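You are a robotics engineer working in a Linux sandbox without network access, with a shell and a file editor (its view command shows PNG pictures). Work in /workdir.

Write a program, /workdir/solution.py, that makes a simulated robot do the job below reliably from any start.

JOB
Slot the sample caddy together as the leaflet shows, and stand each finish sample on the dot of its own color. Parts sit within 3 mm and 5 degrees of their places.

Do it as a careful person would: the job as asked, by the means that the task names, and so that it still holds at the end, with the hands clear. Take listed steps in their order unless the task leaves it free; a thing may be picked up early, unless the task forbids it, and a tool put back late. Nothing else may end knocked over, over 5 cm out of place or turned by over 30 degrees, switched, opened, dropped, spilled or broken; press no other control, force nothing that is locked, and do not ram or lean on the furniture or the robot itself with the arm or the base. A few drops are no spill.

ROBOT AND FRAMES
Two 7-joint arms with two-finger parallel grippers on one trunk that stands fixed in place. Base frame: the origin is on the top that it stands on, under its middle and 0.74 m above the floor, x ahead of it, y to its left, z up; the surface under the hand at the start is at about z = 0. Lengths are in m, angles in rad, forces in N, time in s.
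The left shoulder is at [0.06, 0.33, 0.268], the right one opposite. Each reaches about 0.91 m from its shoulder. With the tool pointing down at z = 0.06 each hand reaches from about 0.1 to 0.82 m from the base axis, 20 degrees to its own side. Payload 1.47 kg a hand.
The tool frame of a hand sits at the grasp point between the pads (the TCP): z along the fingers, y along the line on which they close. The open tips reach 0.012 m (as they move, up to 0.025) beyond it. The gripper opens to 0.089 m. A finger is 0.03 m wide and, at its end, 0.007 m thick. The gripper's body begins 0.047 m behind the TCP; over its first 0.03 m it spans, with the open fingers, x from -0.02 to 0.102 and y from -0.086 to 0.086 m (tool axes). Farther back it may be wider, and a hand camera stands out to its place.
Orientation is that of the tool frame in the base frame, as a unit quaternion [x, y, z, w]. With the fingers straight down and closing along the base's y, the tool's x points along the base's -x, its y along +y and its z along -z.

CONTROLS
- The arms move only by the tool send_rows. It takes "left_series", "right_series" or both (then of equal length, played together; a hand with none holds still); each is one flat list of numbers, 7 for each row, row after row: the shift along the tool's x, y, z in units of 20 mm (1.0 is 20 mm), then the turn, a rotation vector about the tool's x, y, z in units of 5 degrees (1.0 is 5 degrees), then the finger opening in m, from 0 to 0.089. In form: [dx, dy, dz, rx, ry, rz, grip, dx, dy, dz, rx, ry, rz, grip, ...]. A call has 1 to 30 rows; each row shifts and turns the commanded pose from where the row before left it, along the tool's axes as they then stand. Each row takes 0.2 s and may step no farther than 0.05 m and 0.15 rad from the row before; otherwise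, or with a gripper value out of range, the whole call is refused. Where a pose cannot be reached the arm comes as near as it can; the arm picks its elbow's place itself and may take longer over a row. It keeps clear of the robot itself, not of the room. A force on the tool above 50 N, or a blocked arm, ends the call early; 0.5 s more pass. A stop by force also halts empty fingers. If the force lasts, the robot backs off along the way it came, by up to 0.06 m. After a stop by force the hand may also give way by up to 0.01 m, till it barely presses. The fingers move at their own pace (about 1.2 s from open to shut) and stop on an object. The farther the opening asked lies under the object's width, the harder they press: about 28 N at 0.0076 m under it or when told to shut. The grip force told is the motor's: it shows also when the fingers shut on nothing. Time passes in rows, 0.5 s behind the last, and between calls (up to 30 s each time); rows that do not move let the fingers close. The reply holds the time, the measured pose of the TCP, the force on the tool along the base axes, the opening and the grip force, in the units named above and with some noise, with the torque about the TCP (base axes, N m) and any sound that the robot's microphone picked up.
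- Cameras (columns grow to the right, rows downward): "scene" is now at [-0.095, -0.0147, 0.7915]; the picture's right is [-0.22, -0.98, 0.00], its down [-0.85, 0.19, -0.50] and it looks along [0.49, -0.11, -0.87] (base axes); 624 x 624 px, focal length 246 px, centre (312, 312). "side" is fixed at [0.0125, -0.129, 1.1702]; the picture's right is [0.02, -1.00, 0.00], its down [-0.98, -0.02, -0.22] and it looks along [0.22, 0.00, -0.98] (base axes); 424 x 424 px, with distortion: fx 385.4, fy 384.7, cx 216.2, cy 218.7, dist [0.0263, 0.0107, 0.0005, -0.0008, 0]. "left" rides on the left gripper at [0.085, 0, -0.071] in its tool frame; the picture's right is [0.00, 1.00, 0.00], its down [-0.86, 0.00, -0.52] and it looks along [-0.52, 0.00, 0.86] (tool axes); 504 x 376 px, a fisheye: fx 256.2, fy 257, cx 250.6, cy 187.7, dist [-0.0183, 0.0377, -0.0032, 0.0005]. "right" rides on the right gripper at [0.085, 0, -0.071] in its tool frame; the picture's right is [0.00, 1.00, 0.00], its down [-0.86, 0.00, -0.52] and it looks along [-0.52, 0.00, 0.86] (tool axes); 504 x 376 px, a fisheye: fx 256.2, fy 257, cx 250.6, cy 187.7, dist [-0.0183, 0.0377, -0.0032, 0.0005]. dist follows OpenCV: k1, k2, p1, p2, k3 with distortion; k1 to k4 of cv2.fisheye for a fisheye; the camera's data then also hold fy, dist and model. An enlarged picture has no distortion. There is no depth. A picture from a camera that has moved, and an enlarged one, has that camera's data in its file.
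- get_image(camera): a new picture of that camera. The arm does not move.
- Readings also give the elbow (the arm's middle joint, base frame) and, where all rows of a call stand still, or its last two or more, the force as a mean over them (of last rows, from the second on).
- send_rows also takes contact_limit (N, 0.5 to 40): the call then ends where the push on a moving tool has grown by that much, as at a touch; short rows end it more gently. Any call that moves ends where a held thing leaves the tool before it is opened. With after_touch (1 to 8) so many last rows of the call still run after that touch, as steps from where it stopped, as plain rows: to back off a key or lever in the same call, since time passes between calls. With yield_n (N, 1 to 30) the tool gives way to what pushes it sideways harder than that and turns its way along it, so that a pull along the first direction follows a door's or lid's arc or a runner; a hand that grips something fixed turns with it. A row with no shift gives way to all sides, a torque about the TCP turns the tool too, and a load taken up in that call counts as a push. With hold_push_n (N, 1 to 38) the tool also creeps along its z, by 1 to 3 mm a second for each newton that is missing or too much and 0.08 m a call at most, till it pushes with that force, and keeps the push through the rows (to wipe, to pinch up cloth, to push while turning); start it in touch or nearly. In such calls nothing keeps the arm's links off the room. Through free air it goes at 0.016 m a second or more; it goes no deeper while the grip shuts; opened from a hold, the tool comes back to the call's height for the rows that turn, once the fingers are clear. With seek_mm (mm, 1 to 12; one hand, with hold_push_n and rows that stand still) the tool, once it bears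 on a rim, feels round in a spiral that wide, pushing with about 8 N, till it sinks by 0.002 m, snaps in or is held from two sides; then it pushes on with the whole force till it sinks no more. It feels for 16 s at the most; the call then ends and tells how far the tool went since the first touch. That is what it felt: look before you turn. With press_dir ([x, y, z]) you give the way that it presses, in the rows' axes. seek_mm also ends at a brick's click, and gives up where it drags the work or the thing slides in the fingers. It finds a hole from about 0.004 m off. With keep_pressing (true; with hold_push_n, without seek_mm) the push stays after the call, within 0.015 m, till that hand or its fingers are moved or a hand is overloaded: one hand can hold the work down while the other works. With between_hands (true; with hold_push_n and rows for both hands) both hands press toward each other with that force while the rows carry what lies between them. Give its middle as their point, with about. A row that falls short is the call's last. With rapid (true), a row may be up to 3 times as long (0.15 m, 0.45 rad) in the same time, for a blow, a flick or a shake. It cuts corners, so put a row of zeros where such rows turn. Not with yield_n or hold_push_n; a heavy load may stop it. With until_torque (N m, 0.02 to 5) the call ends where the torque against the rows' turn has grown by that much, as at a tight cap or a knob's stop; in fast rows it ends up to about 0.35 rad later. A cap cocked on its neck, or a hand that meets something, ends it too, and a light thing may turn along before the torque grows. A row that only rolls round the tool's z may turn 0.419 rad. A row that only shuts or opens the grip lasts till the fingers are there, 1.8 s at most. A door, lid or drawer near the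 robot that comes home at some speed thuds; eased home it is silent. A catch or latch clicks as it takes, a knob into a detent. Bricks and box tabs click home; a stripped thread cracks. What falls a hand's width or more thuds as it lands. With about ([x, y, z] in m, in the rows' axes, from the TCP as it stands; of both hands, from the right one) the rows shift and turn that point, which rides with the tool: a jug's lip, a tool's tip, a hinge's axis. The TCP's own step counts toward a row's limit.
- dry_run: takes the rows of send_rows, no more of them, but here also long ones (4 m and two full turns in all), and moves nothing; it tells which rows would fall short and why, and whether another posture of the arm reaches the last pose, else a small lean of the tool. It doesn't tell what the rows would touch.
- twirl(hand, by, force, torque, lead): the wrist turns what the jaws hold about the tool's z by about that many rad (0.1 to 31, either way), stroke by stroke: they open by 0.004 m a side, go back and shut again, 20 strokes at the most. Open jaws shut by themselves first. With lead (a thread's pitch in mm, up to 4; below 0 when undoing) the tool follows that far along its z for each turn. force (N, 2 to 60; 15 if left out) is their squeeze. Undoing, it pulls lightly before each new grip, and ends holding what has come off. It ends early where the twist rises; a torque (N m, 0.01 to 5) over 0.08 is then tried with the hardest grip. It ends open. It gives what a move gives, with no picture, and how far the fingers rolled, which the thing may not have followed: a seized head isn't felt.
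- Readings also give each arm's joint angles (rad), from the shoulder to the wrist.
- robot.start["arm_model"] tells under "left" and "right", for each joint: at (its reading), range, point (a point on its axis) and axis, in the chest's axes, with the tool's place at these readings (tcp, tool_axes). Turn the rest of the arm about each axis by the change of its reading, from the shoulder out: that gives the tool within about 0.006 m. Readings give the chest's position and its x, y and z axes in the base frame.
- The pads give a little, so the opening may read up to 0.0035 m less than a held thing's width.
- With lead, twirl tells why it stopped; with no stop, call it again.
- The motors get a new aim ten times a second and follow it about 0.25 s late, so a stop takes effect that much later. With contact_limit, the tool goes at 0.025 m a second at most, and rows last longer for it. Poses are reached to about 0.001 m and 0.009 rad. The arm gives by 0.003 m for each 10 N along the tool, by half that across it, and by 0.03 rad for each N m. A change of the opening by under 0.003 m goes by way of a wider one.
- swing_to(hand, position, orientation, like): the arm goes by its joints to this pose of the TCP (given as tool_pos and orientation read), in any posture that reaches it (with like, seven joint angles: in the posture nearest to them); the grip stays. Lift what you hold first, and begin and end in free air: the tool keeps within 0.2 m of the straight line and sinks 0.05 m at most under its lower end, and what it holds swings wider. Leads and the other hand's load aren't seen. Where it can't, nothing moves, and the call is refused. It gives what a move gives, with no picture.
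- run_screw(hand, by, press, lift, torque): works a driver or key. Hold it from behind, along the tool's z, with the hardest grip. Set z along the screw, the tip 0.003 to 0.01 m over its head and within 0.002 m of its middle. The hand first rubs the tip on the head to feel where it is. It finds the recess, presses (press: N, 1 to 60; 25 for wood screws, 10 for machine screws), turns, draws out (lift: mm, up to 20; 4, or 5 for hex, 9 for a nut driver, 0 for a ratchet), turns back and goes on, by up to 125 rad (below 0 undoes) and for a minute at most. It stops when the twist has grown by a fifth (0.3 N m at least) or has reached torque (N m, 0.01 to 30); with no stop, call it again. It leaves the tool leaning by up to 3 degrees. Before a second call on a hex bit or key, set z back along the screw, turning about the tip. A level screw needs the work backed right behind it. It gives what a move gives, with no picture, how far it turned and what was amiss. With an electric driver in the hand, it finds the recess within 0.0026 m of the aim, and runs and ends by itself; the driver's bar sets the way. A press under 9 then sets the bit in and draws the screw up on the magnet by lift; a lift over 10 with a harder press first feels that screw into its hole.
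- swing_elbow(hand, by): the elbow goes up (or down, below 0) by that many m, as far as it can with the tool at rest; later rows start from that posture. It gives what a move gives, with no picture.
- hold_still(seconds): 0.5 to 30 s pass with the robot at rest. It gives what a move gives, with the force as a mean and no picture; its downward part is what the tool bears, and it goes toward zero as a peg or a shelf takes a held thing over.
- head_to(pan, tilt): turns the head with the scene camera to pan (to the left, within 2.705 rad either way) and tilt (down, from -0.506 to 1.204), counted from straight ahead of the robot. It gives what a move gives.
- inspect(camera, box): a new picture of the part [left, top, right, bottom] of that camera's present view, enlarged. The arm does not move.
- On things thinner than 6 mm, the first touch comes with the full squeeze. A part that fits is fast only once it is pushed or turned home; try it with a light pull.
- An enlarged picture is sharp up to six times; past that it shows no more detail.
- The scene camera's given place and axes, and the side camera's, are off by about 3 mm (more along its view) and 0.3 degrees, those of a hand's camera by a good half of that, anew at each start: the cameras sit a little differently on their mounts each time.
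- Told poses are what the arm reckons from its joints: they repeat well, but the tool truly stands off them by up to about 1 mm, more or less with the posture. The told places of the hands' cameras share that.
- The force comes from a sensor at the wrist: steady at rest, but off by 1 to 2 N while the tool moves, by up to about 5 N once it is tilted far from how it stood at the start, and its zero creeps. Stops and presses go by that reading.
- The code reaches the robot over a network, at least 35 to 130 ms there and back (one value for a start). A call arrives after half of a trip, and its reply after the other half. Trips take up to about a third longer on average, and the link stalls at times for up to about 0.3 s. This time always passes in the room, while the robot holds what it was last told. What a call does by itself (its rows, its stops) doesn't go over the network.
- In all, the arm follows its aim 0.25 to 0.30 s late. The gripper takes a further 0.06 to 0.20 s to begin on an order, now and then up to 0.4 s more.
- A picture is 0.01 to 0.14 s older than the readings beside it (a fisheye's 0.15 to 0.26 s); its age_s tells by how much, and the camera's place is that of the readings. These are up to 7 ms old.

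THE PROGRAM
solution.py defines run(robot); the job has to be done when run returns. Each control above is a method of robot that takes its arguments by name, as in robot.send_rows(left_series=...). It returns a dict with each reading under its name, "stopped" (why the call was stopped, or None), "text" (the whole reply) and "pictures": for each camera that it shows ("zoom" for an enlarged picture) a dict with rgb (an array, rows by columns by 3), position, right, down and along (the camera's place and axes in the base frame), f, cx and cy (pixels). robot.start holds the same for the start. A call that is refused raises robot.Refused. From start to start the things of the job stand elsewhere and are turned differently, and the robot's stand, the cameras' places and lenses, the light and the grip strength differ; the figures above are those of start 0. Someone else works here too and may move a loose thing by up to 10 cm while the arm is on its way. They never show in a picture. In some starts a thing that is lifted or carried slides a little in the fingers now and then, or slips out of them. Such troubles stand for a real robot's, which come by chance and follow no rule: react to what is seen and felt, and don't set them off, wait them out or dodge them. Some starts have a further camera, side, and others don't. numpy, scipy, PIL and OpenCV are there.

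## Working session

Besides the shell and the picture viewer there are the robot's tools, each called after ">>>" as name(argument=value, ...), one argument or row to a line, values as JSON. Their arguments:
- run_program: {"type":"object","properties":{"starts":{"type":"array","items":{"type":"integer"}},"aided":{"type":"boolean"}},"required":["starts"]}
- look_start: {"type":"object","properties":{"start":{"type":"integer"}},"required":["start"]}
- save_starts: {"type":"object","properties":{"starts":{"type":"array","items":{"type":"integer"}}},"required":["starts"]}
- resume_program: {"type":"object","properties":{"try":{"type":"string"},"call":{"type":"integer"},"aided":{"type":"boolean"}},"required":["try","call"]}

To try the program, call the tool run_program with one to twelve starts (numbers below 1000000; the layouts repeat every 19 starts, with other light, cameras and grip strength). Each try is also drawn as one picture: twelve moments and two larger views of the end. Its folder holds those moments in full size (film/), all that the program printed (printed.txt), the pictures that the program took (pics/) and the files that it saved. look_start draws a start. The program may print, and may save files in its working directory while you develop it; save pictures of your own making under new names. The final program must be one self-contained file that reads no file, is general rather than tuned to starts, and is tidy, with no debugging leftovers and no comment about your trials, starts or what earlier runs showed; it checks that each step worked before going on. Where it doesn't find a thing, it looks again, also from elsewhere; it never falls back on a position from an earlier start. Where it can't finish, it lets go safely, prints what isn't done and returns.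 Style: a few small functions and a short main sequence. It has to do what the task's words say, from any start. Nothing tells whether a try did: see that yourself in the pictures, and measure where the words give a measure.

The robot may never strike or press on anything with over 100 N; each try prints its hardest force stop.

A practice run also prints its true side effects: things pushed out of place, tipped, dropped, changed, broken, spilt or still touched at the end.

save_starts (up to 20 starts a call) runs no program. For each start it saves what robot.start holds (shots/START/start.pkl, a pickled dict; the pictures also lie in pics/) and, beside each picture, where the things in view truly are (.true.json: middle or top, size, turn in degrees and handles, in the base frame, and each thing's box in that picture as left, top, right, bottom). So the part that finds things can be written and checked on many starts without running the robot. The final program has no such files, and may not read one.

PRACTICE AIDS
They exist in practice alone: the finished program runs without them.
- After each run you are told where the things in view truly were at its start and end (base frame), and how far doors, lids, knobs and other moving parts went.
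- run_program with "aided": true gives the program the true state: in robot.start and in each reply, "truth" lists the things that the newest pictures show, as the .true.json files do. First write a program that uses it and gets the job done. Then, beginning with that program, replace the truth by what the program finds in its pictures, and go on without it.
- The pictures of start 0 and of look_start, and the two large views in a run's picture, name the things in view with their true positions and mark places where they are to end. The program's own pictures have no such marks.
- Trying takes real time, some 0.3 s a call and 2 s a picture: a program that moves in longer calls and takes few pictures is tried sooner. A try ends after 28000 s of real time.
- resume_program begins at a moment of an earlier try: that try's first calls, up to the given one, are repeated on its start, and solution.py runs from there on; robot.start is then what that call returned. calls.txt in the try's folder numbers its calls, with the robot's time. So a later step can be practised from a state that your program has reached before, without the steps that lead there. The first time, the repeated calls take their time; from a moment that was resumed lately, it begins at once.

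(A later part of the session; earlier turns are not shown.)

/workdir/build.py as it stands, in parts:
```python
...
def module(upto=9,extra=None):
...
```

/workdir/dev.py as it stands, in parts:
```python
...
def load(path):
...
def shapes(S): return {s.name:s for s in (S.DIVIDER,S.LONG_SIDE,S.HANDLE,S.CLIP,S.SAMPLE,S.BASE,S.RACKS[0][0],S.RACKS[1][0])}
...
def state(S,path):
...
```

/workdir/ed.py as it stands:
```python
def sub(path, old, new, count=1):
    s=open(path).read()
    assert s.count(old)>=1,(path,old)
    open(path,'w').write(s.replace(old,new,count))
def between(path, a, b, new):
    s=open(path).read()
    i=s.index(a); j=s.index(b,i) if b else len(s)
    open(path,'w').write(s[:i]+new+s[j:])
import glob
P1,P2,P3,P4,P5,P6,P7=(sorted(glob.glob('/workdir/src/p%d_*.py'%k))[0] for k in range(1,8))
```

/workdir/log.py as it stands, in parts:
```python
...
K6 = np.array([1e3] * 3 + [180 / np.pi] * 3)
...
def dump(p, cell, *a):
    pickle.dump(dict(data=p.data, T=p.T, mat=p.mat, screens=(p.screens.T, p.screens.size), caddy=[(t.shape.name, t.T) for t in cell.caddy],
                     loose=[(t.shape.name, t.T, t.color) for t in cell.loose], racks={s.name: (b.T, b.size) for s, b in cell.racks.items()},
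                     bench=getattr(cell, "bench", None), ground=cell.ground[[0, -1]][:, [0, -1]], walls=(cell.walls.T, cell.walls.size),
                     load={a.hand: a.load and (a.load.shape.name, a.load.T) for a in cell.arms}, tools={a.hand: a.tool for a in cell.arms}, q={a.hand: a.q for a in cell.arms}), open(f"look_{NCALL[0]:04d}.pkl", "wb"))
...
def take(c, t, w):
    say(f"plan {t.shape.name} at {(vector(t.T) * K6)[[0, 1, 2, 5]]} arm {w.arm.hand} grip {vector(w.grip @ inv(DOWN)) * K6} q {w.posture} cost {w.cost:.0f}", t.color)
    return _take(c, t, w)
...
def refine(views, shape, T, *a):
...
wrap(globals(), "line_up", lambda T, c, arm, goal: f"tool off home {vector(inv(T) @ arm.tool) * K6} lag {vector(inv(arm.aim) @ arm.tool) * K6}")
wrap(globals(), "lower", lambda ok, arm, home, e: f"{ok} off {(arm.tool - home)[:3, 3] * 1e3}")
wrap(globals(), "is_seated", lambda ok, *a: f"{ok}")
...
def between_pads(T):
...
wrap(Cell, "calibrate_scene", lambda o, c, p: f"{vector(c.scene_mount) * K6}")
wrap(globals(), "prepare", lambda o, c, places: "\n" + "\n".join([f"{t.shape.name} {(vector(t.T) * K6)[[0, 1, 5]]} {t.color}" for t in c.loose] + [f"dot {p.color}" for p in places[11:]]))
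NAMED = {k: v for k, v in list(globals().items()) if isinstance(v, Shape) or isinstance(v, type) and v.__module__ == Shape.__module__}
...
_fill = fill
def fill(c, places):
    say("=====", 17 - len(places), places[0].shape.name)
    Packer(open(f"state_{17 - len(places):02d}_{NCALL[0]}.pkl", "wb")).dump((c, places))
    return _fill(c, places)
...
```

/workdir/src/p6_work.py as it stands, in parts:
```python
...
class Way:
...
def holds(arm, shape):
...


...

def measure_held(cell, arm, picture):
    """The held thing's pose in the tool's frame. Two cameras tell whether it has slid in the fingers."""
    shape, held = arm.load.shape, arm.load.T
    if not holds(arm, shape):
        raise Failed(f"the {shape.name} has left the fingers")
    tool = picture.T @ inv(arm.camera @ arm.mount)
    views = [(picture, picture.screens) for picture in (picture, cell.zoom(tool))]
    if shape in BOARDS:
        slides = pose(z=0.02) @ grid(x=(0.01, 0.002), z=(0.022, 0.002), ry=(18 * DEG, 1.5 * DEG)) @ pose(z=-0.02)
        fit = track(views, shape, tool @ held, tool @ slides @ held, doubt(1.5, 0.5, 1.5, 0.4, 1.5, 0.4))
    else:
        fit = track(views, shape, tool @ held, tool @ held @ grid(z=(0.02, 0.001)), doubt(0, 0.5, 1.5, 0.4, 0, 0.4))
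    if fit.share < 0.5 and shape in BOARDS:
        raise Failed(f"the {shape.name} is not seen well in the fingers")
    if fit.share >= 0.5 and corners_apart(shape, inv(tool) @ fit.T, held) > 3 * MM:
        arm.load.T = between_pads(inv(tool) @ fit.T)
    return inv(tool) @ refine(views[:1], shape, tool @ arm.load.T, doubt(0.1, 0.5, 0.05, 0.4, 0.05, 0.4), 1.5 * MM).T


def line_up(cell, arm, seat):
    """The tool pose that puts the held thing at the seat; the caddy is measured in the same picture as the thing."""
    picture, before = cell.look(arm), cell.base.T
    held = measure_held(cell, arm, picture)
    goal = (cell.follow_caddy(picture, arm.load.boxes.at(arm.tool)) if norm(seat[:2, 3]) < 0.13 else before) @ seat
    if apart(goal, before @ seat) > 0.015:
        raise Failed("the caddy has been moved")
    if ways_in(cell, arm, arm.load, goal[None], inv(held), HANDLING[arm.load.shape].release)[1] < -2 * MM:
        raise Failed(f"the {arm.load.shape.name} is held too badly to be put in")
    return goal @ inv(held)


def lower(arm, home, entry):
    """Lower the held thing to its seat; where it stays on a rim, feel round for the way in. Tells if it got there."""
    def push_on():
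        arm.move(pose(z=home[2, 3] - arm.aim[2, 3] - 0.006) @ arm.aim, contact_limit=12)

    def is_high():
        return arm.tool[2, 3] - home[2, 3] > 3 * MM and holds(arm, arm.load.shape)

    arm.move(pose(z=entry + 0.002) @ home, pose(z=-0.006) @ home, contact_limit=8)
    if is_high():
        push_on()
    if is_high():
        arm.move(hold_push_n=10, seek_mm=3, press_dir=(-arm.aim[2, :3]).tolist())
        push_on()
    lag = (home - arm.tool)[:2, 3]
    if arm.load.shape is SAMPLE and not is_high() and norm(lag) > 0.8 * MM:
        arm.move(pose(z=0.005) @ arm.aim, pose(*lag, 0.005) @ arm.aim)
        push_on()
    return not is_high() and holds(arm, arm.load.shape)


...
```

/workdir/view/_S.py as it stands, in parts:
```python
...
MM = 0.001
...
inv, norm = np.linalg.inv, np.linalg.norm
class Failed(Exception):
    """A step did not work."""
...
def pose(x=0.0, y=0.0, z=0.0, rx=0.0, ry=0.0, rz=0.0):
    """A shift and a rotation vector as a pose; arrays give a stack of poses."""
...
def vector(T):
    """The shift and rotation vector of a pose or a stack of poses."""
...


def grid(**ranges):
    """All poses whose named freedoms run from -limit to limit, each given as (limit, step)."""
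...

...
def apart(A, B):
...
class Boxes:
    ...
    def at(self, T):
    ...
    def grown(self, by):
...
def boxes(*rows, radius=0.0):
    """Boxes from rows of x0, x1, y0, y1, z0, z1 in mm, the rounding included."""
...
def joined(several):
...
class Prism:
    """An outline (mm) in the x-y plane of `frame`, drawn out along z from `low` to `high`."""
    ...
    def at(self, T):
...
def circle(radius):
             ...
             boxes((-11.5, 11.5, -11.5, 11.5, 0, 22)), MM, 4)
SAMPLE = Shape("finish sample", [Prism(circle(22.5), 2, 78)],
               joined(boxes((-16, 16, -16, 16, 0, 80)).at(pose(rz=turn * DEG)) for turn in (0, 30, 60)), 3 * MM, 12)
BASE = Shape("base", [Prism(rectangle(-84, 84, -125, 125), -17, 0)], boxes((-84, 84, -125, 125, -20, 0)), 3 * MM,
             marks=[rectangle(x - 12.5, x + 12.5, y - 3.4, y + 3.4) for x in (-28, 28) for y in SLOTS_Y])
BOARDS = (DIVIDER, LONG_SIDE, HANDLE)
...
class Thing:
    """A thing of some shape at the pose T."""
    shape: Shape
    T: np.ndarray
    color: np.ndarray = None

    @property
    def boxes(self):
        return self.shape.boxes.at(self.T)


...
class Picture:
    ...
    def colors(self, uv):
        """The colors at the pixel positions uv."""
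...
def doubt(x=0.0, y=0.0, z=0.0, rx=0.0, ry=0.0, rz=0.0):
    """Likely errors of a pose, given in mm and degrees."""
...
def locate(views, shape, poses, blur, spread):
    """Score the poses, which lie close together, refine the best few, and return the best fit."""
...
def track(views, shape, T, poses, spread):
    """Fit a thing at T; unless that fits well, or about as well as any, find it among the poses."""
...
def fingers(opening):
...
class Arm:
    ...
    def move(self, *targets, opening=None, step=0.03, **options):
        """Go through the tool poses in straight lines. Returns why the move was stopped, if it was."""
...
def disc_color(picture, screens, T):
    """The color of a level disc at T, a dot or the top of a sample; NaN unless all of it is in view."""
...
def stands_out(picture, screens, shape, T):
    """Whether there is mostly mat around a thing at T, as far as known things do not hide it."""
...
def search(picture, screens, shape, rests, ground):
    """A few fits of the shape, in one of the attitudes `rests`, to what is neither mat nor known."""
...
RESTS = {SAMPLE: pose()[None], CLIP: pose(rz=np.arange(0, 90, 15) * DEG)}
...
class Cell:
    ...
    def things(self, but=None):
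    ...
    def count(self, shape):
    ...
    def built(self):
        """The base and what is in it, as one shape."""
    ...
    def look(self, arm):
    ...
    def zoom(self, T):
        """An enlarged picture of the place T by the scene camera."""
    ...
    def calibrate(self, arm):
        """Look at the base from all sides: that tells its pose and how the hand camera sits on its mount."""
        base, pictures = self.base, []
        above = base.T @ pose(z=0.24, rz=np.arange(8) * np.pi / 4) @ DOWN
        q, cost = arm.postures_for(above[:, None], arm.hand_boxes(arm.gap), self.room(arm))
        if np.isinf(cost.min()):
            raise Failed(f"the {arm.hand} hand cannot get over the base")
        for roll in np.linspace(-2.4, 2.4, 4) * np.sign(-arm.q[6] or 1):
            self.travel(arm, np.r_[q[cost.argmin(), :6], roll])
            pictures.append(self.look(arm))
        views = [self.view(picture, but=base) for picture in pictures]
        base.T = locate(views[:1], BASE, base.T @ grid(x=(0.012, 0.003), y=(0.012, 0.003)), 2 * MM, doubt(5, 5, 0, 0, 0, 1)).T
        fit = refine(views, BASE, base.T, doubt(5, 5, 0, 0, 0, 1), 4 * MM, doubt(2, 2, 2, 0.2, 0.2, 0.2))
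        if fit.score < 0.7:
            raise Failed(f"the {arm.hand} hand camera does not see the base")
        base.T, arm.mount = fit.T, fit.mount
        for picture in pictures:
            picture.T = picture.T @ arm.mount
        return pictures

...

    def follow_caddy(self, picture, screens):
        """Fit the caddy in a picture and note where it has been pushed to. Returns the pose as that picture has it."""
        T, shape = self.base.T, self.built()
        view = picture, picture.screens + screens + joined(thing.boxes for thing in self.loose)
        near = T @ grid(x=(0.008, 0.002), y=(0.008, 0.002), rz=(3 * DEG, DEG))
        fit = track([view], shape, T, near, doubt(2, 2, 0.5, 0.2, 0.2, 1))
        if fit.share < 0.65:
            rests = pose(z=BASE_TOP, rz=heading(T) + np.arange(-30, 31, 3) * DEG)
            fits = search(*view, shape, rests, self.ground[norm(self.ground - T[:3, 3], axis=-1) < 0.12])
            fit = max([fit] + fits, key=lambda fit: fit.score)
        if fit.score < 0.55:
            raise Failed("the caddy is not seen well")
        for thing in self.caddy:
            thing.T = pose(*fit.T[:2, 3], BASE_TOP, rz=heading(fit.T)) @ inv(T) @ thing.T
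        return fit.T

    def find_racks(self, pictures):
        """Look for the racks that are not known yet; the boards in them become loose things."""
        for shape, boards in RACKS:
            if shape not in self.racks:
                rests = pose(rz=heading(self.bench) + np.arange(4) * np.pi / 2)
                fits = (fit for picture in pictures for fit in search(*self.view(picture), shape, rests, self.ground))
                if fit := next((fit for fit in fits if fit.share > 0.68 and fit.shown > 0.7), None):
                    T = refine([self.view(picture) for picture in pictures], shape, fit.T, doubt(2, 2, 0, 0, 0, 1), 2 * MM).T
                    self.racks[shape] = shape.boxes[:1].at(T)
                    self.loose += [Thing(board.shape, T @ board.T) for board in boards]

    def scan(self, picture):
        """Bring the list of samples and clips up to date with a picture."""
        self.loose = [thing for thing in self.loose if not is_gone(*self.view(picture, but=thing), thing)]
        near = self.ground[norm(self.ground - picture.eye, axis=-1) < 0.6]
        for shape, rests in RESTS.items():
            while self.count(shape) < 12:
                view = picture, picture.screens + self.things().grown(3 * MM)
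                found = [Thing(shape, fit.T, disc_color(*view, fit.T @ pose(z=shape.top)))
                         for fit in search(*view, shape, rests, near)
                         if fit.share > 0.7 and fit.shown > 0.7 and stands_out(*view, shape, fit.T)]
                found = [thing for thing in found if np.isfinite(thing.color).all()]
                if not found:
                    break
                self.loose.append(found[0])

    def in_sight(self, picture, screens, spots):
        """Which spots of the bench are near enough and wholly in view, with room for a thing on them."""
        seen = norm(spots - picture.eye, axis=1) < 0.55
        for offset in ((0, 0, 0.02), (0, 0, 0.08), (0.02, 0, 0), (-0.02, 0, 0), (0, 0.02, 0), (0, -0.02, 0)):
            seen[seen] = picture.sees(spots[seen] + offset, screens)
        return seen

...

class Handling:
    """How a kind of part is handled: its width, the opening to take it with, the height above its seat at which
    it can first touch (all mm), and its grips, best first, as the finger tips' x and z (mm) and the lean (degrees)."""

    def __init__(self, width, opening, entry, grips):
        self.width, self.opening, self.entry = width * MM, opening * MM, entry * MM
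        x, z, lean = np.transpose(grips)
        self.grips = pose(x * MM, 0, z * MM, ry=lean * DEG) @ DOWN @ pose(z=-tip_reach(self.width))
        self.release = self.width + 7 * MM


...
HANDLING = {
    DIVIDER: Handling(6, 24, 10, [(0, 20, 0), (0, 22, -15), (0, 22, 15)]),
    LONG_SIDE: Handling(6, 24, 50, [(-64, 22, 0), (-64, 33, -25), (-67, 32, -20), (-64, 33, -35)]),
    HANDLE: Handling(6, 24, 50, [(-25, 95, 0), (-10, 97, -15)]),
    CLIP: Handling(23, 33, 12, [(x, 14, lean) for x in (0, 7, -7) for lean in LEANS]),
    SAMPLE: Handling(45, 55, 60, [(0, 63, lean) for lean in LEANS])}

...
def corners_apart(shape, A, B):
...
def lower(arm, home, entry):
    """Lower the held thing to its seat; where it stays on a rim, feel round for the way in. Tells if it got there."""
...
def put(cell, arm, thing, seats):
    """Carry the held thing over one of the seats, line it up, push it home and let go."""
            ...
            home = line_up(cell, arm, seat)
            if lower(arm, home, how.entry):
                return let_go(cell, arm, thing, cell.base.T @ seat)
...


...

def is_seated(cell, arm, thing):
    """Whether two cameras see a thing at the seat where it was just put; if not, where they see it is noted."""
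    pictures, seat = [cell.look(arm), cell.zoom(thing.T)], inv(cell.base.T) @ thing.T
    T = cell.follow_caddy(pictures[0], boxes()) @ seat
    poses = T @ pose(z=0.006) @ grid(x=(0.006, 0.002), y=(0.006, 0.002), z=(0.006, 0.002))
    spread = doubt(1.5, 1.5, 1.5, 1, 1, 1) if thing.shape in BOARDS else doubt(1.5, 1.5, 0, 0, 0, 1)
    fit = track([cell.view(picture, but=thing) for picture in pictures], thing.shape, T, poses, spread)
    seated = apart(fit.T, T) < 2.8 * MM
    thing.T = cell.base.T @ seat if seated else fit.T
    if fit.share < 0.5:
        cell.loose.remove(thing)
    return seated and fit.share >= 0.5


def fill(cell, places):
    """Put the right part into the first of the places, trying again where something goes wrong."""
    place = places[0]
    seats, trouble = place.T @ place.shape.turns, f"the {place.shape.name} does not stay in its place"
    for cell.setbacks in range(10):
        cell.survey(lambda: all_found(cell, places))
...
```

```bash
cd /workdir && cat > e4.py <<'EOF'
from ed import *
sub(P1,'[Prism(circle(22.5), 2, 78)]','[Prism(circle(22.5), 2, 78), Prism(circle(20.5), 70, 80)]')
sub(P1,'''    """A thing of some shape at the pose T."""
    shape: Shape
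    T: np.ndarray
    color: np.ndarray = None

''','''    """A thing of some shape at the pose T, and the colors that its top has shown."""
    shape: Shape
    T: np.ndarray
    colors: list = field(default_factory=list)

    @property
    def color(self):
        return np.nanmedian(self.colors, 0)

''')
# calibration
between(P5,'''        base.T = locate(views[:1], BASE''','''    def follow_caddy''','''        near = base.T @ grid(x=(0.018, 0.003), y=(0.018, 0.003))
        seen = np.array([locate([view], BASE, near, 2 * MM, doubt(5, 5, 0, 0, 0, 1)).T for view in views])
        errors = seen[:, :3, 3].mean(0) - seen[:, :3, 3]
        rough = pose(*np.mean([error @ picture.T[:3, :3] for error, picture in zip(errors, pictures)], 0))
        for picture in pictures:
            picture.T = picture.T @ rough
        fit = refine(views, BASE, pose(*errors[0]) @ seen[0], doubt(5, 5, 0, 0, 0, 1), 3 * MM, doubt(2, 2, 2, 0.2, 0.2, 0.2))
        if fit.score < 0.75:
            raise Failed(f"the {arm.hand} hand camera does not see the base")
        base.T, arm.mount = fit.T, arm.mount @ rough @ fit.mount
        for picture in pictures:
            picture.T = picture.T @ fit.mount
        return pictures

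    def calibrate_scene(self, picture):
        """From its picture of the base, whose pose is known, tell how the scene camera sits on its mount."""
        fit = refine([self.view(picture, but=self.base)], BASE, self.base.T, doubt(), 12 * MM, doubt(3, 3, 4, 0.3, 0.3, 0.3))
        if fit.score < 0.5:
            raise Failed("the scene camera does not see the base")
        self.scene_mount = self.scene_mount @ fit.mount

''')
between(P5,'''    def follow_caddy''','''        near = T @ grid(x=(0.008''','''    def caddy_view(self, picture):
        held = joined(arm.load.boxes.at(arm.tool) for arm in self.arms if arm.load)
        return picture, picture.screens + held + joined(thing.boxes for thing in self.loose)

    def follow_caddy(self, picture):
        """Fit the caddy in a picture and note where it has been pushed to. Returns the pose as that picture has it."""
        T, shape, view = self.base.T, self.built(), self.caddy_view(picture)
''')
sub(P5,'''    def find_racks(''','''    def look_twice(self, arm, T):
        """Pictures of the place T by a hand camera and the scene camera, made to agree on the caddy, and its pose."""
        picture, close_up = self.look(arm), self.zoom(T)
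        base = self.follow_caddy(picture) if apart(pose(*T[:2, 3]), self.base.T) < 0.13 else self.base.T
        fit = refine([self.caddy_view(close_up)], self.built(), base, doubt(), 4 * MM, doubt(2, 2, 1, 0.05, 0.05, 0.1))
        if fit.share > 0.6:
            close_up.T = close_up.T @ fit.mount
        return [picture, close_up], base

    def find_racks(''')
between(P5,'''        near = self.ground[norm(self.ground - picture.eye''','''    def in_sight''','''        for thing in self.loose:
            thing.colors.append(disc_color(*self.view(picture, but=thing), thing.T @ pose(z=thing.shape.top)))
        near = self.ground[norm(self.ground - picture.eye, axis=-1) < 0.6]
        for shape, rests in RESTS.items():
            while self.count(shape) < 12:
                view = picture, picture.screens + self.things().grown(3 * MM)
                found = [Thing(shape, fit.T, [disc_color(*view, fit.T @ pose(z=shape.top))])
                         for fit in search(*view, shape, rests, near)
                         if fit.share > 0.7 and fit.shown > 0.7 and stands_out(*view, shape, fit.T)]
                found = [thing for thing in found if np.isfinite(thing.colors).all()]
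                if not found:
                    break
                self.loose.append(found[0])

''')
between(P6,'def measure_held','''    if shape in BOARDS:
        slides''','''def measure_held(arm, pictures):
    """The held thing's pose in the tool's frame. The two pictures tell whether it has slid in the fingers."""
    shape, held, tool = arm.load.shape, arm.load.T, pictures[0].T @ inv(arm.camera @ arm.mount)
    if not holds(arm, shape):
        raise Failed(f"the {shape.name} has left the fingers")
    views = [(picture, picture.screens) for picture in pictures]
''')
between(P6,'''    picture, before = cell.look(arm), cell.base.T
''','''    if apart(goal, before''','''    before = cell.base.T
    pictures, base = cell.look_twice(arm, arm.tool @ arm.load.T)
    held, goal = measure_held(arm, pictures), base @ seat
''')
between(P6,'''    if is_high():
        push_on()
    if is_high():''','''    lag = (home''','''    if is_high():
        arm.move(*[arm.aim] * 8, hold_push_n=10, press_dir=(-arm.aim[2, :3]).tolist())
    if is_high():
        arm.move(hold_push_n=10, seek_mm=3, press_dir=(-arm.aim[2, :3]).tolist())
        push_on()
''')
between(P7,'def is_seated','def fill','''def is_seated(cell, arm, thing):
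    """Whether a thing is seen at the seat where it was just put, at first or second sight; else it is loose."""
    seat, is_sample = inv(cell.base.T) @ thing.T, thing.shape is SAMPLE
    near = grid(x=(0.006, 0.002), y=(0.006, 0.002), z=(0.006 * (not is_sample), 0.002))
    spread = doubt(1.5, 1.5, 0, 0, 0, 0) if is_sample else doubt(1.5, 1.5, 1.5, 1, 1, 1)
    for again in (False, True):
        if again:
            arm.move(arm.aim @ pose(z=-0.03, rz=0.6))
        pictures, base = cell.look_twice(arm, thing.T)
        T = base @ seat
        fit = track([cell.view(picture, but=thing) for picture in pictures], thing.shape, T, pose(z=-near[0, 2, 3]) @ T @ near, spread)
        if fit.share > 0.5 and apart(fit.T, T) < (3.3 if is_sample else 2.8) * MM:
            thing.T = cell.base.T @ seat
            return True
    thing.T = fit.T
    return False


''')
sub('log.py','t.color) for t in cell.loose]','list(t.colors)) for t in cell.loose]')
sub('log.py','''cost {w.cost:.0f}", t.color)''','''cost {w.cost:.0f}", (t.color, np.isfinite(t.colors).all(1).sum()) if t.shape is SAMPLE else "")''')
sub('log.py','''[[0, 1, 5]]} {t.color}"''','''[[0, 1, 5]]} {t.color if t.shape is SAMPLE else ''}"''')
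EOF
python3 e4.py && sed -n '/def measure_held/,/def let_go/p' src/p6_work.py
```

```text
def measure_held(arm, pictures):
    """The held thing's pose in the tool's frame. The two pictures tell whether it has slid in the fingers."""
    shape, held, tool = arm.load.shape, arm.load.T, pictures[0].T @ inv(arm.camera @ arm.mount)
    if not holds(arm, shape):
        raise Failed(f"the {shape.name} has left the fingers")
    views = [(picture, picture.screens) for picture in pictures]
    if shape in BOARDS:
        slides = pose(z=0.02) @ grid(x=(0.01, 0.002), z=(0.022, 0.002), ry=(18 * DEG, 1.5 * DEG)) @ pose(z=-0.02)
        fit = track(views, shape, tool @ held, tool @ slides @ held, doubt(1.5, 0.5, 1.5, 0.4, 1.5, 0.4))
    else:
        fit = track(views, shape, tool @ held, tool @ held @ grid(z=(0.02, 0.001)), doubt(0, 0.5, 1.5, 0.4, 0, 0.4))
    if fit.share < 0.5 and shape in BOARDS:
        raise Failed(f"the {shape.name} is not seen well in the fingers")
    if fit.share >= 0.5 and corners_apart(shape, inv(tool) @ fit.T, held) > 3 * MM:
        arm.load.T = between_pads(inv(tool) @ fit.T)
    return inv(tool) @ refine(views[:1], shape, tool @ arm.load.T, doubt(0.1, 0.5, 0.05, 0.4, 0.05, 0.4), 1.5 * MM).T


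def line_up(cell, arm, seat):
    """The tool pose that puts the held thing at the seat; the caddy is measured in the same picture as the thing."""
    before = cell.base.T
    pictures, base = cell.look_twice(arm, arm.tool @ arm.load.T)
    held, goal = measure_held(arm, pictures), base @ seat
    if apart(goal, before @ seat) > 0.015:
        raise Failed("the caddy has been moved")
    if ways_in(cell, arm, arm.load, goal[None], inv(held), HANDLING[arm.load.shape].release)[1] < -2 * MM:
        raise Failed(f"the {arm.load.shape.name} is held too badly to be put in")
    return goal @ inv(held)


def lower(arm, home, entry):
    """Lower the held thing to its seat; where it stays on a rim, feel round for the way in. Tells if it got there."""
    def push_on():
        arm.move(pose(z=home[2, 3] - arm.aim[2, 3] - 0.006) @ arm.aim, contact_limit=12)

    def is_high():
        return arm.tool[2, 3] - home[2, 3] > 3 * MM and holds(arm, arm.load.shape)

    arm.move(pose(z=entry + 0.002) @ home, pose(z=-0.006) @ home, contact_limit=8)
    if is_high():
        arm.move(*[arm.aim] * 8, hold_push_n=10, press_dir=(-arm.aim[2, :3]).tolist())
    if is_high():
        arm.move(hold_push_n=10, seek_mm=3, press_dir=(-arm.aim[2, :3]).tolist())
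        push_on()
    lag = (home - arm.tool)[:2, 3]
    if arm.load.shape is SAMPLE and not is_high() and norm(lag) > 0.8 * MM:
        arm.move(pose(z=0.005) @ arm.aim, pose(*lag, 0.005) @ arm.aim)
        push_on()
    return not is_high() and holds(arm, arm.load.shape)


def let_go(cell, arm, thing, T):
```

```bash
cd /workdir && cat > t_held.py <<'EOF'
import sys,glob,re,numpy as np,pickle,build,dev
from scipy.spatial.transform import Rotation
S=build.module();np.set_printoptions(precision=1,floatmode='fixed',sign=' ')
MM=S.MM;K6=dev.K6
fits=[];_t=S.track
def track(*a):
    f=_t(*a);fits.append((f,a[2]));return f
S.track=track
def setup(run,n,arms,hand):
    p,c=dev.look(S,f'{run}/look_{n-1:04d}.pkl');z,_=dev.look(S,f'{run}/look_{n:04d}.pkl')
    c.arms=arms;c.look=lambda a:p;c.zoom=lambda T:z
    for a in arms:
        l=c.d['load'][a.hand];a.load=l and S.Thing(dev.shapes(S)[l[0]],l[1]);T=c.d['tools'][a.hand]
        a.reading={f'{a.hand}_tool_pos':T[:3,3],f'{a.hand}_orientation':Rotation.from_matrix(T[:3,:3]).as_quat(),f'{a.hand}_finger_gap':a.load and S.HANDLING[a.load.shape].width}
        a.move=lambda *a,**k:print('second look')
    return c,[a for a in arms if a.hand==hand][0]
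stats={}
for run in sorted(sum((glob.glob(f'runs/{a}*') for a in sys.argv[1:]),[])):
    st=sorted(glob.glob(run+'/state_00*'))
    if not st: continue
    arms=dev.state(S,st[0])[0].arms
    for l in open(run+'/log.txt').read().split('\n'):
        if ' plan ' in l: hand='left' if 'arm left' in l else 'right';carried=None
        if m:=re.search(r'#(\d+) line_up tool off',l):
            n=int(m.group(1));c,arm=setup(run,n,arms,hand)
            if carried is not None: arm.load.T=carried
            held=arm.load.T
            pictures,base=c.look_twice(arm,arm.tool@held);S.measure_held(arm,pictures);f,T0=fits[-1];carried=arm.load.T
            d=S.corners_apart(arm.load.shape,f.T,T0)*1e3;stats.setdefault('held '+arm.load.shape.name,[]).append((d,f.share))
            if d>2.5: print(run[-2:],n,arm.load.shape.name,'%.1f'%d,S.vector(S.inv(T0)@f.T)*K6,'%.2f %.2f'%(f.share,f.closeness),flush=True)
        if m:=re.search(r'#(\d+) is_seated (\w+)',l):
            n=int(m.group(1));c,arm=setup(run,n,arms,hand);t=c.loose[-1];ok=S.is_seated(c,arm,t);f,T0=fits[-1]
            stats.setdefault('seat '+t.shape.name,[]).append((S.apart(f.T,T0)*1e3,f.share))
            if not ok or S.apart(f.T,T0)>0.0022: print(run[-2:],n,'SEAT',ok,t.shape.name,S.vector(S.inv(T0)@f.T)*K6,'%.2f'%f.share,flush=True)
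np.set_printoptions(precision=2)
for k,r in sorted(stats.items()): print(k,len(r),'dist',np.percentile(np.array(r)[:,0],[50,90,100]),'share',np.percentile(np.array(r)[:,1],[0,10,50]))
EOF
(timeout 570 python3 t_held.py 019_start6[0-7] > /tmp/a.txt 2>&1 & timeout 570 python3 t_held.py 019_start6[89] 019_start7 018_start5[68] > /tmp/b.txt 2>&1; wait; cat /tmp/a.txt /tmp/b.txt)
```

```text
61 164 long side 11.6 [-1.8 -0.1 -3.6 -0.2  4.0 -0.0] 0.96 0.91
61 191 long side 15.6 [-3.8  0.2 -5.9  0.2  4.6 -0.0] 0.93 0.90
61 396 SEAT True finish sample [-2.0 -1.4 -0.0  0.0  0.0 -0.0] 0.78
62 391 corner clip 3.2 [-0.0  0.6 -3.1 -0.4 -0.0 -0.0] 0.90 0.75
62 519 finish sample 2.6 [-0.0  0.2  2.5 -0.3 -0.0 -0.0] 0.76 0.64
62 523 finish sample 3.0 [-0.0  0.1  2.9 -0.2 -0.0 -0.0] 0.64 0.57
62 543 finish sample 3.1 [ 0.0 -0.1 -2.9  0.4  0.0  0.0] 0.61 0.51
64 151 long side 5.7 [-0.2 -0.0 -0.9 -0.3  2.3  0.0] 0.96 0.90
67 187 long side 3.6 [-0.6 -1.1  1.8 -0.3 -0.5 -0.5] 0.86 0.80
67 324 SEAT True corner clip [ 0.9 -0.0 -2.2 -0.8 -0.8 -0.9] 0.94
held corner clip 48 dist [ 0.87  1.46  3.23] share [ 0.56  0.62  0.75]
held finish sample 58 dist [ 0.61  1.35  3.10] share [ 0.56  0.73  0.85]
held handle panel 12 dist [ 1.36  1.60  2.04] share [ 0.88  0.89  0.93]
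held long side 24 dist [  1.33   5.04  15.60] share [ 0.86  0.91  0.93]
held short divider 60 dist [ 1.07  1.77  2.20] share [ 0.79  0.90  0.94]
seat corner clip 24 dist [ 1.00  1.74  2.32] share [ 0.69  0.76  0.85]
seat finish sample 29 dist [ 0.80  1.88  2.46] share [ 0.71  0.74  0.81]
seat handle panel 6 dist [ 1.14  1.41  1.45] share [ 0.83  0.83  0.86]
seat long side 12 dist [ 0.60  0.82  0.91] share [ 0.82  0.84  0.89]
seat short divider 24 dist [ 0.88  1.07  1.28] share [ 0.87  0.87  0.94]
56 301 SEAT True corner clip [ 0.3 -0.3 -2.7  0.1 -0.3  0.6] 0.82
58 292 corner clip 3.1 [ 0.0 -0.7  2.9  0.5 -0.0 -0.1] 0.62 0.55
58 301 SEAT True corner clip [ 0.1 -0.5 -2.5 -0.9 -0.9 -0.2] 0.91
second look
58 354 SEAT False corner clip [ 1.1 -0.1 -2.9 -0.2 -0.9 -1.0] 0.96
second look
68 316 SEAT False corner clip [ 1.7  0.1 -2.7  1.1 -1.0  1.0] 0.93
69 158 long side 7.0 [-0.9  0.1 -1.6 -0.2  2.6 -0.0] 0.93 0.91
69 188 long side 4.5 [ 0.5 -1.3  2.0 -0.2 -1.0 -0.4] 0.90 0.83
second look
69 269 SEAT False corner clip [ 1.5 -0.6 -2.4 -0.7 -0.9 -0.9] 0.98
second look
69 293 SEAT False corner clip [ 1.2 -0.2 -3.5  0.4 -0.7  0.7] 0.95
second look
69 319 SEAT False corner clip [ 1.1 -0.1 -2.8 -0.9 -0.9 -1.2] 0.92
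69 333 finish sample 8.3 [ 0.0 -0.3 -8.3  0.1 -0.0  0.0] 0.84 0.72
70 323 corner clip 11.6 [ 0.0 -0.4 11.6  0.1 -0.0  0.2] 0.58 0.52
71 276 SEAT True corner clip [ 1.1 -0.8 -2.0 -0.7 -0.3 -0.9] 0.83
second look
71 300 SEAT False corner clip [ 1.4  0.1 -2.4  0.6 -1.0  0.6] 0.88
second look
71 325 SEAT False corner clip [ 0.9  0.2 -3.4 -0.5 -0.9 -1.3] 0.91
held corner clip 50 dist [  0.81   1.57  11.64] share [ 0.52  0.64  0.74]
held finish sample 72 dist [ 0.80  1.29  8.30] share [ 0.52  0.71  0.84]
held handle panel 12 dist [ 1.28  1.85  2.06] share [ 0.89  0.89  0.92]
held long side 24 dist [ 1.44  2.33  6.99] share [ 0.79  0.83  0.93]
held short divider 48 dist [ 1.04  1.34  1.43] share [ 0.85  0.90  0.93]
seat corner clip 24 dist [ 1.51  3.16  3.69] share [ 0.79  0.81  0.86]
seat finish sample 36 dist [ 0.81  1.53  1.82] share [ 0.69  0.76  0.81]
seat handle panel 6 dist [ 0.99  1.28  1.28] share [ 0.86  0.86  0.88]
seat long side 12 dist [ 0.53  1.04  1.06] share [ 0.77  0.79  0.86]
seat short divider 24 dist [ 0.86  1.18  1.23] share [ 0.87  0.88  0.92]
```

```bash
cd /workdir && cat > e5.py <<'EOF'
from ed import *
between(P6,'''class Handling:''','''        x, z, lean = np.transpose''','''class Handling:
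    """How a kind of part is handled, in mm: its width, the opening to take it with, the heights above its seat
    at which it can first touch and at which it is past all rims, and its grips, best first, each as the finger
    tips' x and z and the lean in degrees."""

    def __init__(self, width, opening, entry, inside, grips):
        self.width, self.opening, self.entry, self.inside = np.array([width, opening, entry, inside]) * MM
''')
sub(P6,'Handling(6, 24, 10, ','Handling(6, 24, 10, 5, ')
sub(P6,'Handling(6, 24, 50, ','Handling(6, 24, 50, 5, ',2)
sub(P6,'Handling(23, 33, 12, ','Handling(23, 33, 12, 6, ')
sub(P6,'Handling(45, 55, 60, ','Handling(45, 55, 60, 20, ')
between(P6,'''        fit = track(views, shape, tool @ held, tool @ held @ grid(z''','''    return inv(tool) @ refine(views[:1]''','''        slides = pose(z=-0.008) @ grid(z=(0.008, 0.001))
        fit = track(views, shape, tool @ held, tool @ held @ slides, doubt(0, 0.5, 1.5, 0.4, 0, 0.4))
    if fit.share < 0.5 and shape in BOARDS:
        raise Failed(f"the {shape.name} is not seen well in the fingers")
    if fit.share > 0.72 and corners_apart(shape, between_pads(inv(tool) @ fit.T), held) > 3 * MM:
        arm.load.T = between_pads(inv(tool) @ fit.T)
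''')
between(P6,'def lower(','def let_go','''def lower(arm, home):
    """Lower the held thing to its seat; where it stays on a rim, feel round for the way in. Tells if it got there."""
    shape = arm.load.shape
    how, down = HANDLING[shape], (-home[2, :3]).tolist()

    def push_on():
        arm.move(pose(z=home[2, 3] - arm.aim[2, 3] - 0.006) @ arm.aim, contact_limit=12)

    def is_above(height):
        return arm.tool[2, 3] - home[2, 3] > height and holds(arm, shape)

    arm.move(pose(z=how.entry + 0.002) @ home, pose(z=-0.006) @ home, contact_limit=8)
    if is_above(2.5 * MM):
        arm.move(*[arm.aim] * 8, hold_push_n=10, press_dir=down)
    if is_above(how.inside):
        arm.move(hold_push_n=10, seek_mm=3, press_dir=down)
        push_on()
    lag = (home - arm.tool)[:2, 3]
    if shape is SAMPLE and not is_above(how.inside) and norm(lag) > 0.8 * MM:
        arm.move(pose(z=0.005) @ arm.aim, pose(*lag, 0.005) @ arm.aim)
        push_on()
    return not is_above(how.inside) and holds(arm, shape)


''')
sub(P6,'lower(arm, home, how.entry)','lower(arm, home)')
sub('log.py','lambda ok, arm, home, e:','lambda ok, arm, home:')
between(P7,'''    seat, is_sample = inv''','''            thing.T = cell.base.T @ seat''','''    seat, is_board = inv(cell.base.T) @ thing.T, thing.shape in BOARDS
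    near = pose(z=0.006 * is_board) @ grid(x=(0.006, 0.002), y=(0.006, 0.002), z=(0.006 * is_board, 0.002))
    spread = doubt(1.5, 1.5, 1.5, 1, 1, 1) if is_board else doubt(1.5, 1.5, 0, 0, 0, 1)
    for again in (False, True):
        if again:
            arm.move(arm.aim @ pose(z=-0.03, rz=0.6))
        pictures, base = cell.look_twice(arm, thing.T)
        fit = track([cell.view(picture, but=thing) for picture in pictures], thing.shape, base @ seat, base @ seat @ near, spread)
        if fit.share > 0.5 and apart(fit.T, base @ seat) < 3.2 * MM:
''')
EOF
python3 e5.py && cat > solution.py <<'EOF'
import numpy as np
def run(robot):
    def show(tag,r): print(tag,r["clock"],r["left_tool_pos"],r["left_ft_force"],r["stopped"],[l for l in r["text"].split("\n") if not l.startswith(("left_","right_","left j","right j","chest","head","clock"))])
    show("start",robot.start)
    show("press",robot.send_rows(left_series=[0,0,0,0,0,0,0]*8,hold_push_n=10,press_dir=[0,0,1]))
    show("still",robot.send_rows(left_series=[0,0,0,0,0,0,0]*3))
    show("up 20",robot.send_rows(left_series=[0,0,-1,0,0,0,0]))
    show("air",robot.send_rows(left_series=[0,0,0,0,0,0,0]*2,hold_push_n=10,press_dir=[0,0,1]))
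    show("still",robot.send_rows(left_series=[0,0,0,0,0,0,0]*3))
EOF
(timeout 570 python3 t_held.py 019_start6[0-7] > /tmp/a.txt 2>&1 & timeout 570 python3 t_held.py 019_start6[89] 019_start7 018_start5[68] > /tmp/b.txt 2>&1; wait; cat /tmp/a.txt /tmp/b.txt | grep -v "^held")
```

```text
61 164 long side 11.6 [-1.8 -0.1 -3.6 -0.2  4.0 -0.0] 0.96 0.91
61 191 long side 15.6 [-3.8  0.2 -5.9  0.2  4.6 -0.0] 0.93 0.90
61 396 SEAT True finish sample [-2.0 -1.4 -0.0  0.0  0.0 -0.1] 0.78
62 391 corner clip 3.2 [-0.0  0.6 -3.1 -0.4 -0.0 -0.0] 0.90 0.75
62 519 finish sample 2.6 [-0.0  0.2  2.5 -0.3 -0.0 -0.0] 0.76 0.64
62 523 finish sample 3.0 [-0.0  0.1  2.9 -0.2 -0.0 -0.0] 0.64 0.57
62 543 finish sample 3.4 [ 0.0 -0.1 -3.2  0.4  0.0  0.0] 0.61 0.50
62 547 finish sample 3.0 [ 0.0  0.2 -2.9  0.4  0.0  0.0] 0.62 0.51
64 151 long side 5.7 [-0.2 -0.0 -0.9 -0.3  2.3  0.0] 0.96 0.90
67 187 long side 3.6 [-0.6 -1.1  1.8 -0.3 -0.5 -0.5] 0.86 0.80
67 191 long side 2.7 [-0.5 -0.7  1.4 -0.1 -0.4 -0.3] 0.91 0.87
seat corner clip 24 dist [ 0.39  0.78  1.45] share [ 0.69  0.75  0.84]
seat finish sample 29 dist [ 0.81  1.88  2.47] share [ 0.71  0.74  0.82]
seat handle panel 6 dist [ 1.14  1.41  1.45] share [ 0.83  0.83  0.86]
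seat long side 12 dist [ 0.60  0.82  0.91] share [ 0.82  0.84  0.89]
seat short divider 24 dist [ 0.88  1.07  1.28] share [ 0.87  0.87  0.94]
58 292 corner clip 2.9 [ 0.0 -0.7  2.6  0.5  0.0 -0.2] 0.65 0.53
69 158 long side 7.0 [-0.9  0.1 -1.6 -0.2  2.6 -0.0] 0.93 0.91
69 188 long side 4.5 [ 0.5 -1.3  2.0 -0.2 -1.0 -0.4] 0.90 0.83
69 333 finish sample 8.3 [ 0.0 -0.3 -8.3  0.1 -0.0  0.0] 0.84 0.72
seat corner clip 24 dist [ 0.44  0.87  0.96] share [ 0.75  0.81  0.85]
seat finish sample 36 dist [ 0.81  1.52  1.82] share [ 0.69  0.75  0.81]
seat handle panel 6 dist [ 0.99  1.28  1.28] share [ 0.86  0.86  0.88]
seat long side 12 dist [ 0.53  1.04  1.06] share [ 0.77  0.79  0.86]
seat short divider 24 dist [ 0.86  1.18  1.23] share [ 0.87  0.88  0.92]
```

>>> resume_program(
  try="019_start69",
  call=110,
)

```text
start 69: the program ran to its end; ended at 203 s after 5 calls; force stops 0; side effects: caddy divider1 is still touched; picture: runs/020_start69/film.png
truly, at the start (base frame, m): short divider middle [0.372, 0.198, 0.036], turned -6.0 degrees; short divider middle [0.376, 0.237, 0.036], turned -6.0 degrees; short divider middle [0.38, 0.277, 0.036], turned -6.0 degrees; short divider middle [0.384, 0.317, 0.036], turned -6.0 degrees; long side middle [0.333, -0.175, 0.031], turned -6.0 degrees; long side middle [0.328, -0.22, 0.031], turned -6.0 degrees; handle panel middle [0.323, -0.265, 0.069], turned -6.0 degrees; corner clip middle [0.061, -0.219, 0.011], turned 23.0 degrees; corner clip middle [0.26, -0.446, 0.011], turned 177.0 degrees; corner clip middle [0.172, -0.089, 0.011], turned -27.0 degrees; corner clip middle [0.073, -0.166, 0.011], turned -159.0 degrees; white finish sample middle [0.306, -0.39, 0.04], turned 96.0 degrees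; yellow finish sample middle [0.467, 0.376, 0.04], turned -146.0 degrees; red finish sample middle [0.495, -0.052, 0.04], turned 59.0 degrees; grey finish sample middle [0.164, 0.306, 0.04], turned 17.0 degrees; brown finish sample middle [0.554, 0.25, 0.04], turned 76.0 degrees
truly, at the end (base frame, m): short divider middle [0.372, 0.198, 0.036], turned -6.0 degrees; short divider middle [0.356, 0.045, 0.046], turned -6.0 degrees; short divider middle [0.35, -0.019, 0.04], turned -6.0 degrees; short divider middle [0.343, -0.082, 0.04], turned 174.0 degrees; long side middle [0.333, -0.175, 0.031], turned -6.0 degrees; long side middle [0.328, -0.22, 0.031], turned -6.0 degrees; handle panel middle [0.323, -0.265, 0.069], turned -6.0 degrees; corner clip middle [0.061, -0.219, 0.011], turned 23.0 degrees; corner clip middle [0.26, -0.446, 0.011], turned 177.0 degrees; corner clip middle [0.172, -0.089, 0.011], turned -27.0 degrees; corner clip middle [0.073, -0.166, 0.011], turned -159.0 degrees; white finish sample middle [0.306, -0.39, 0.04], turned 96.0 degrees; yellow finish sample middle [0.467, 0.376, 0.04], turned -146.0 degrees; red finish sample middle [0.495, -0.052, 0.04], turned 59.0 degrees; grey finish sample middle [0.164, 0.306, 0.04], turned 17.0 degrees; brown finish sample middle [0.554, 0.25, 0.04], turned 76.0 degrees
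start 196.5 [0.3568, 0.045, 0.0652] [-0.6, -0.1, 0.7] stopped in row 2 (left hand): the force on the tool changed by as much as was asked; the commanded pose now lies on the row's line, as far along as the tool got ["stopped in row 2 (left hand): the force on the tool changed by as much as was asked; the commanded pose now lies on the row's line, as far along as the tool got"]
press 198.7 [0.357, 0.0448, 0.0652] [-4.4, 3.3, 12.0] None []
still 199.9 [0.3571, 0.0448, 0.0652] [-4.2, 3.1, 11.7] None []
up 20 200.7 [0.3563, 0.0453, 0.0801] [-0.1, -0.4, -0.4] None []
air 201.6 [0.3567, 0.0452, 0.0714] [-0.1, -0.2, -0.4] None []
still 202.8 [0.3567, 0.0452, 0.0716] [0.0, -0.2, -0.6] None []
```

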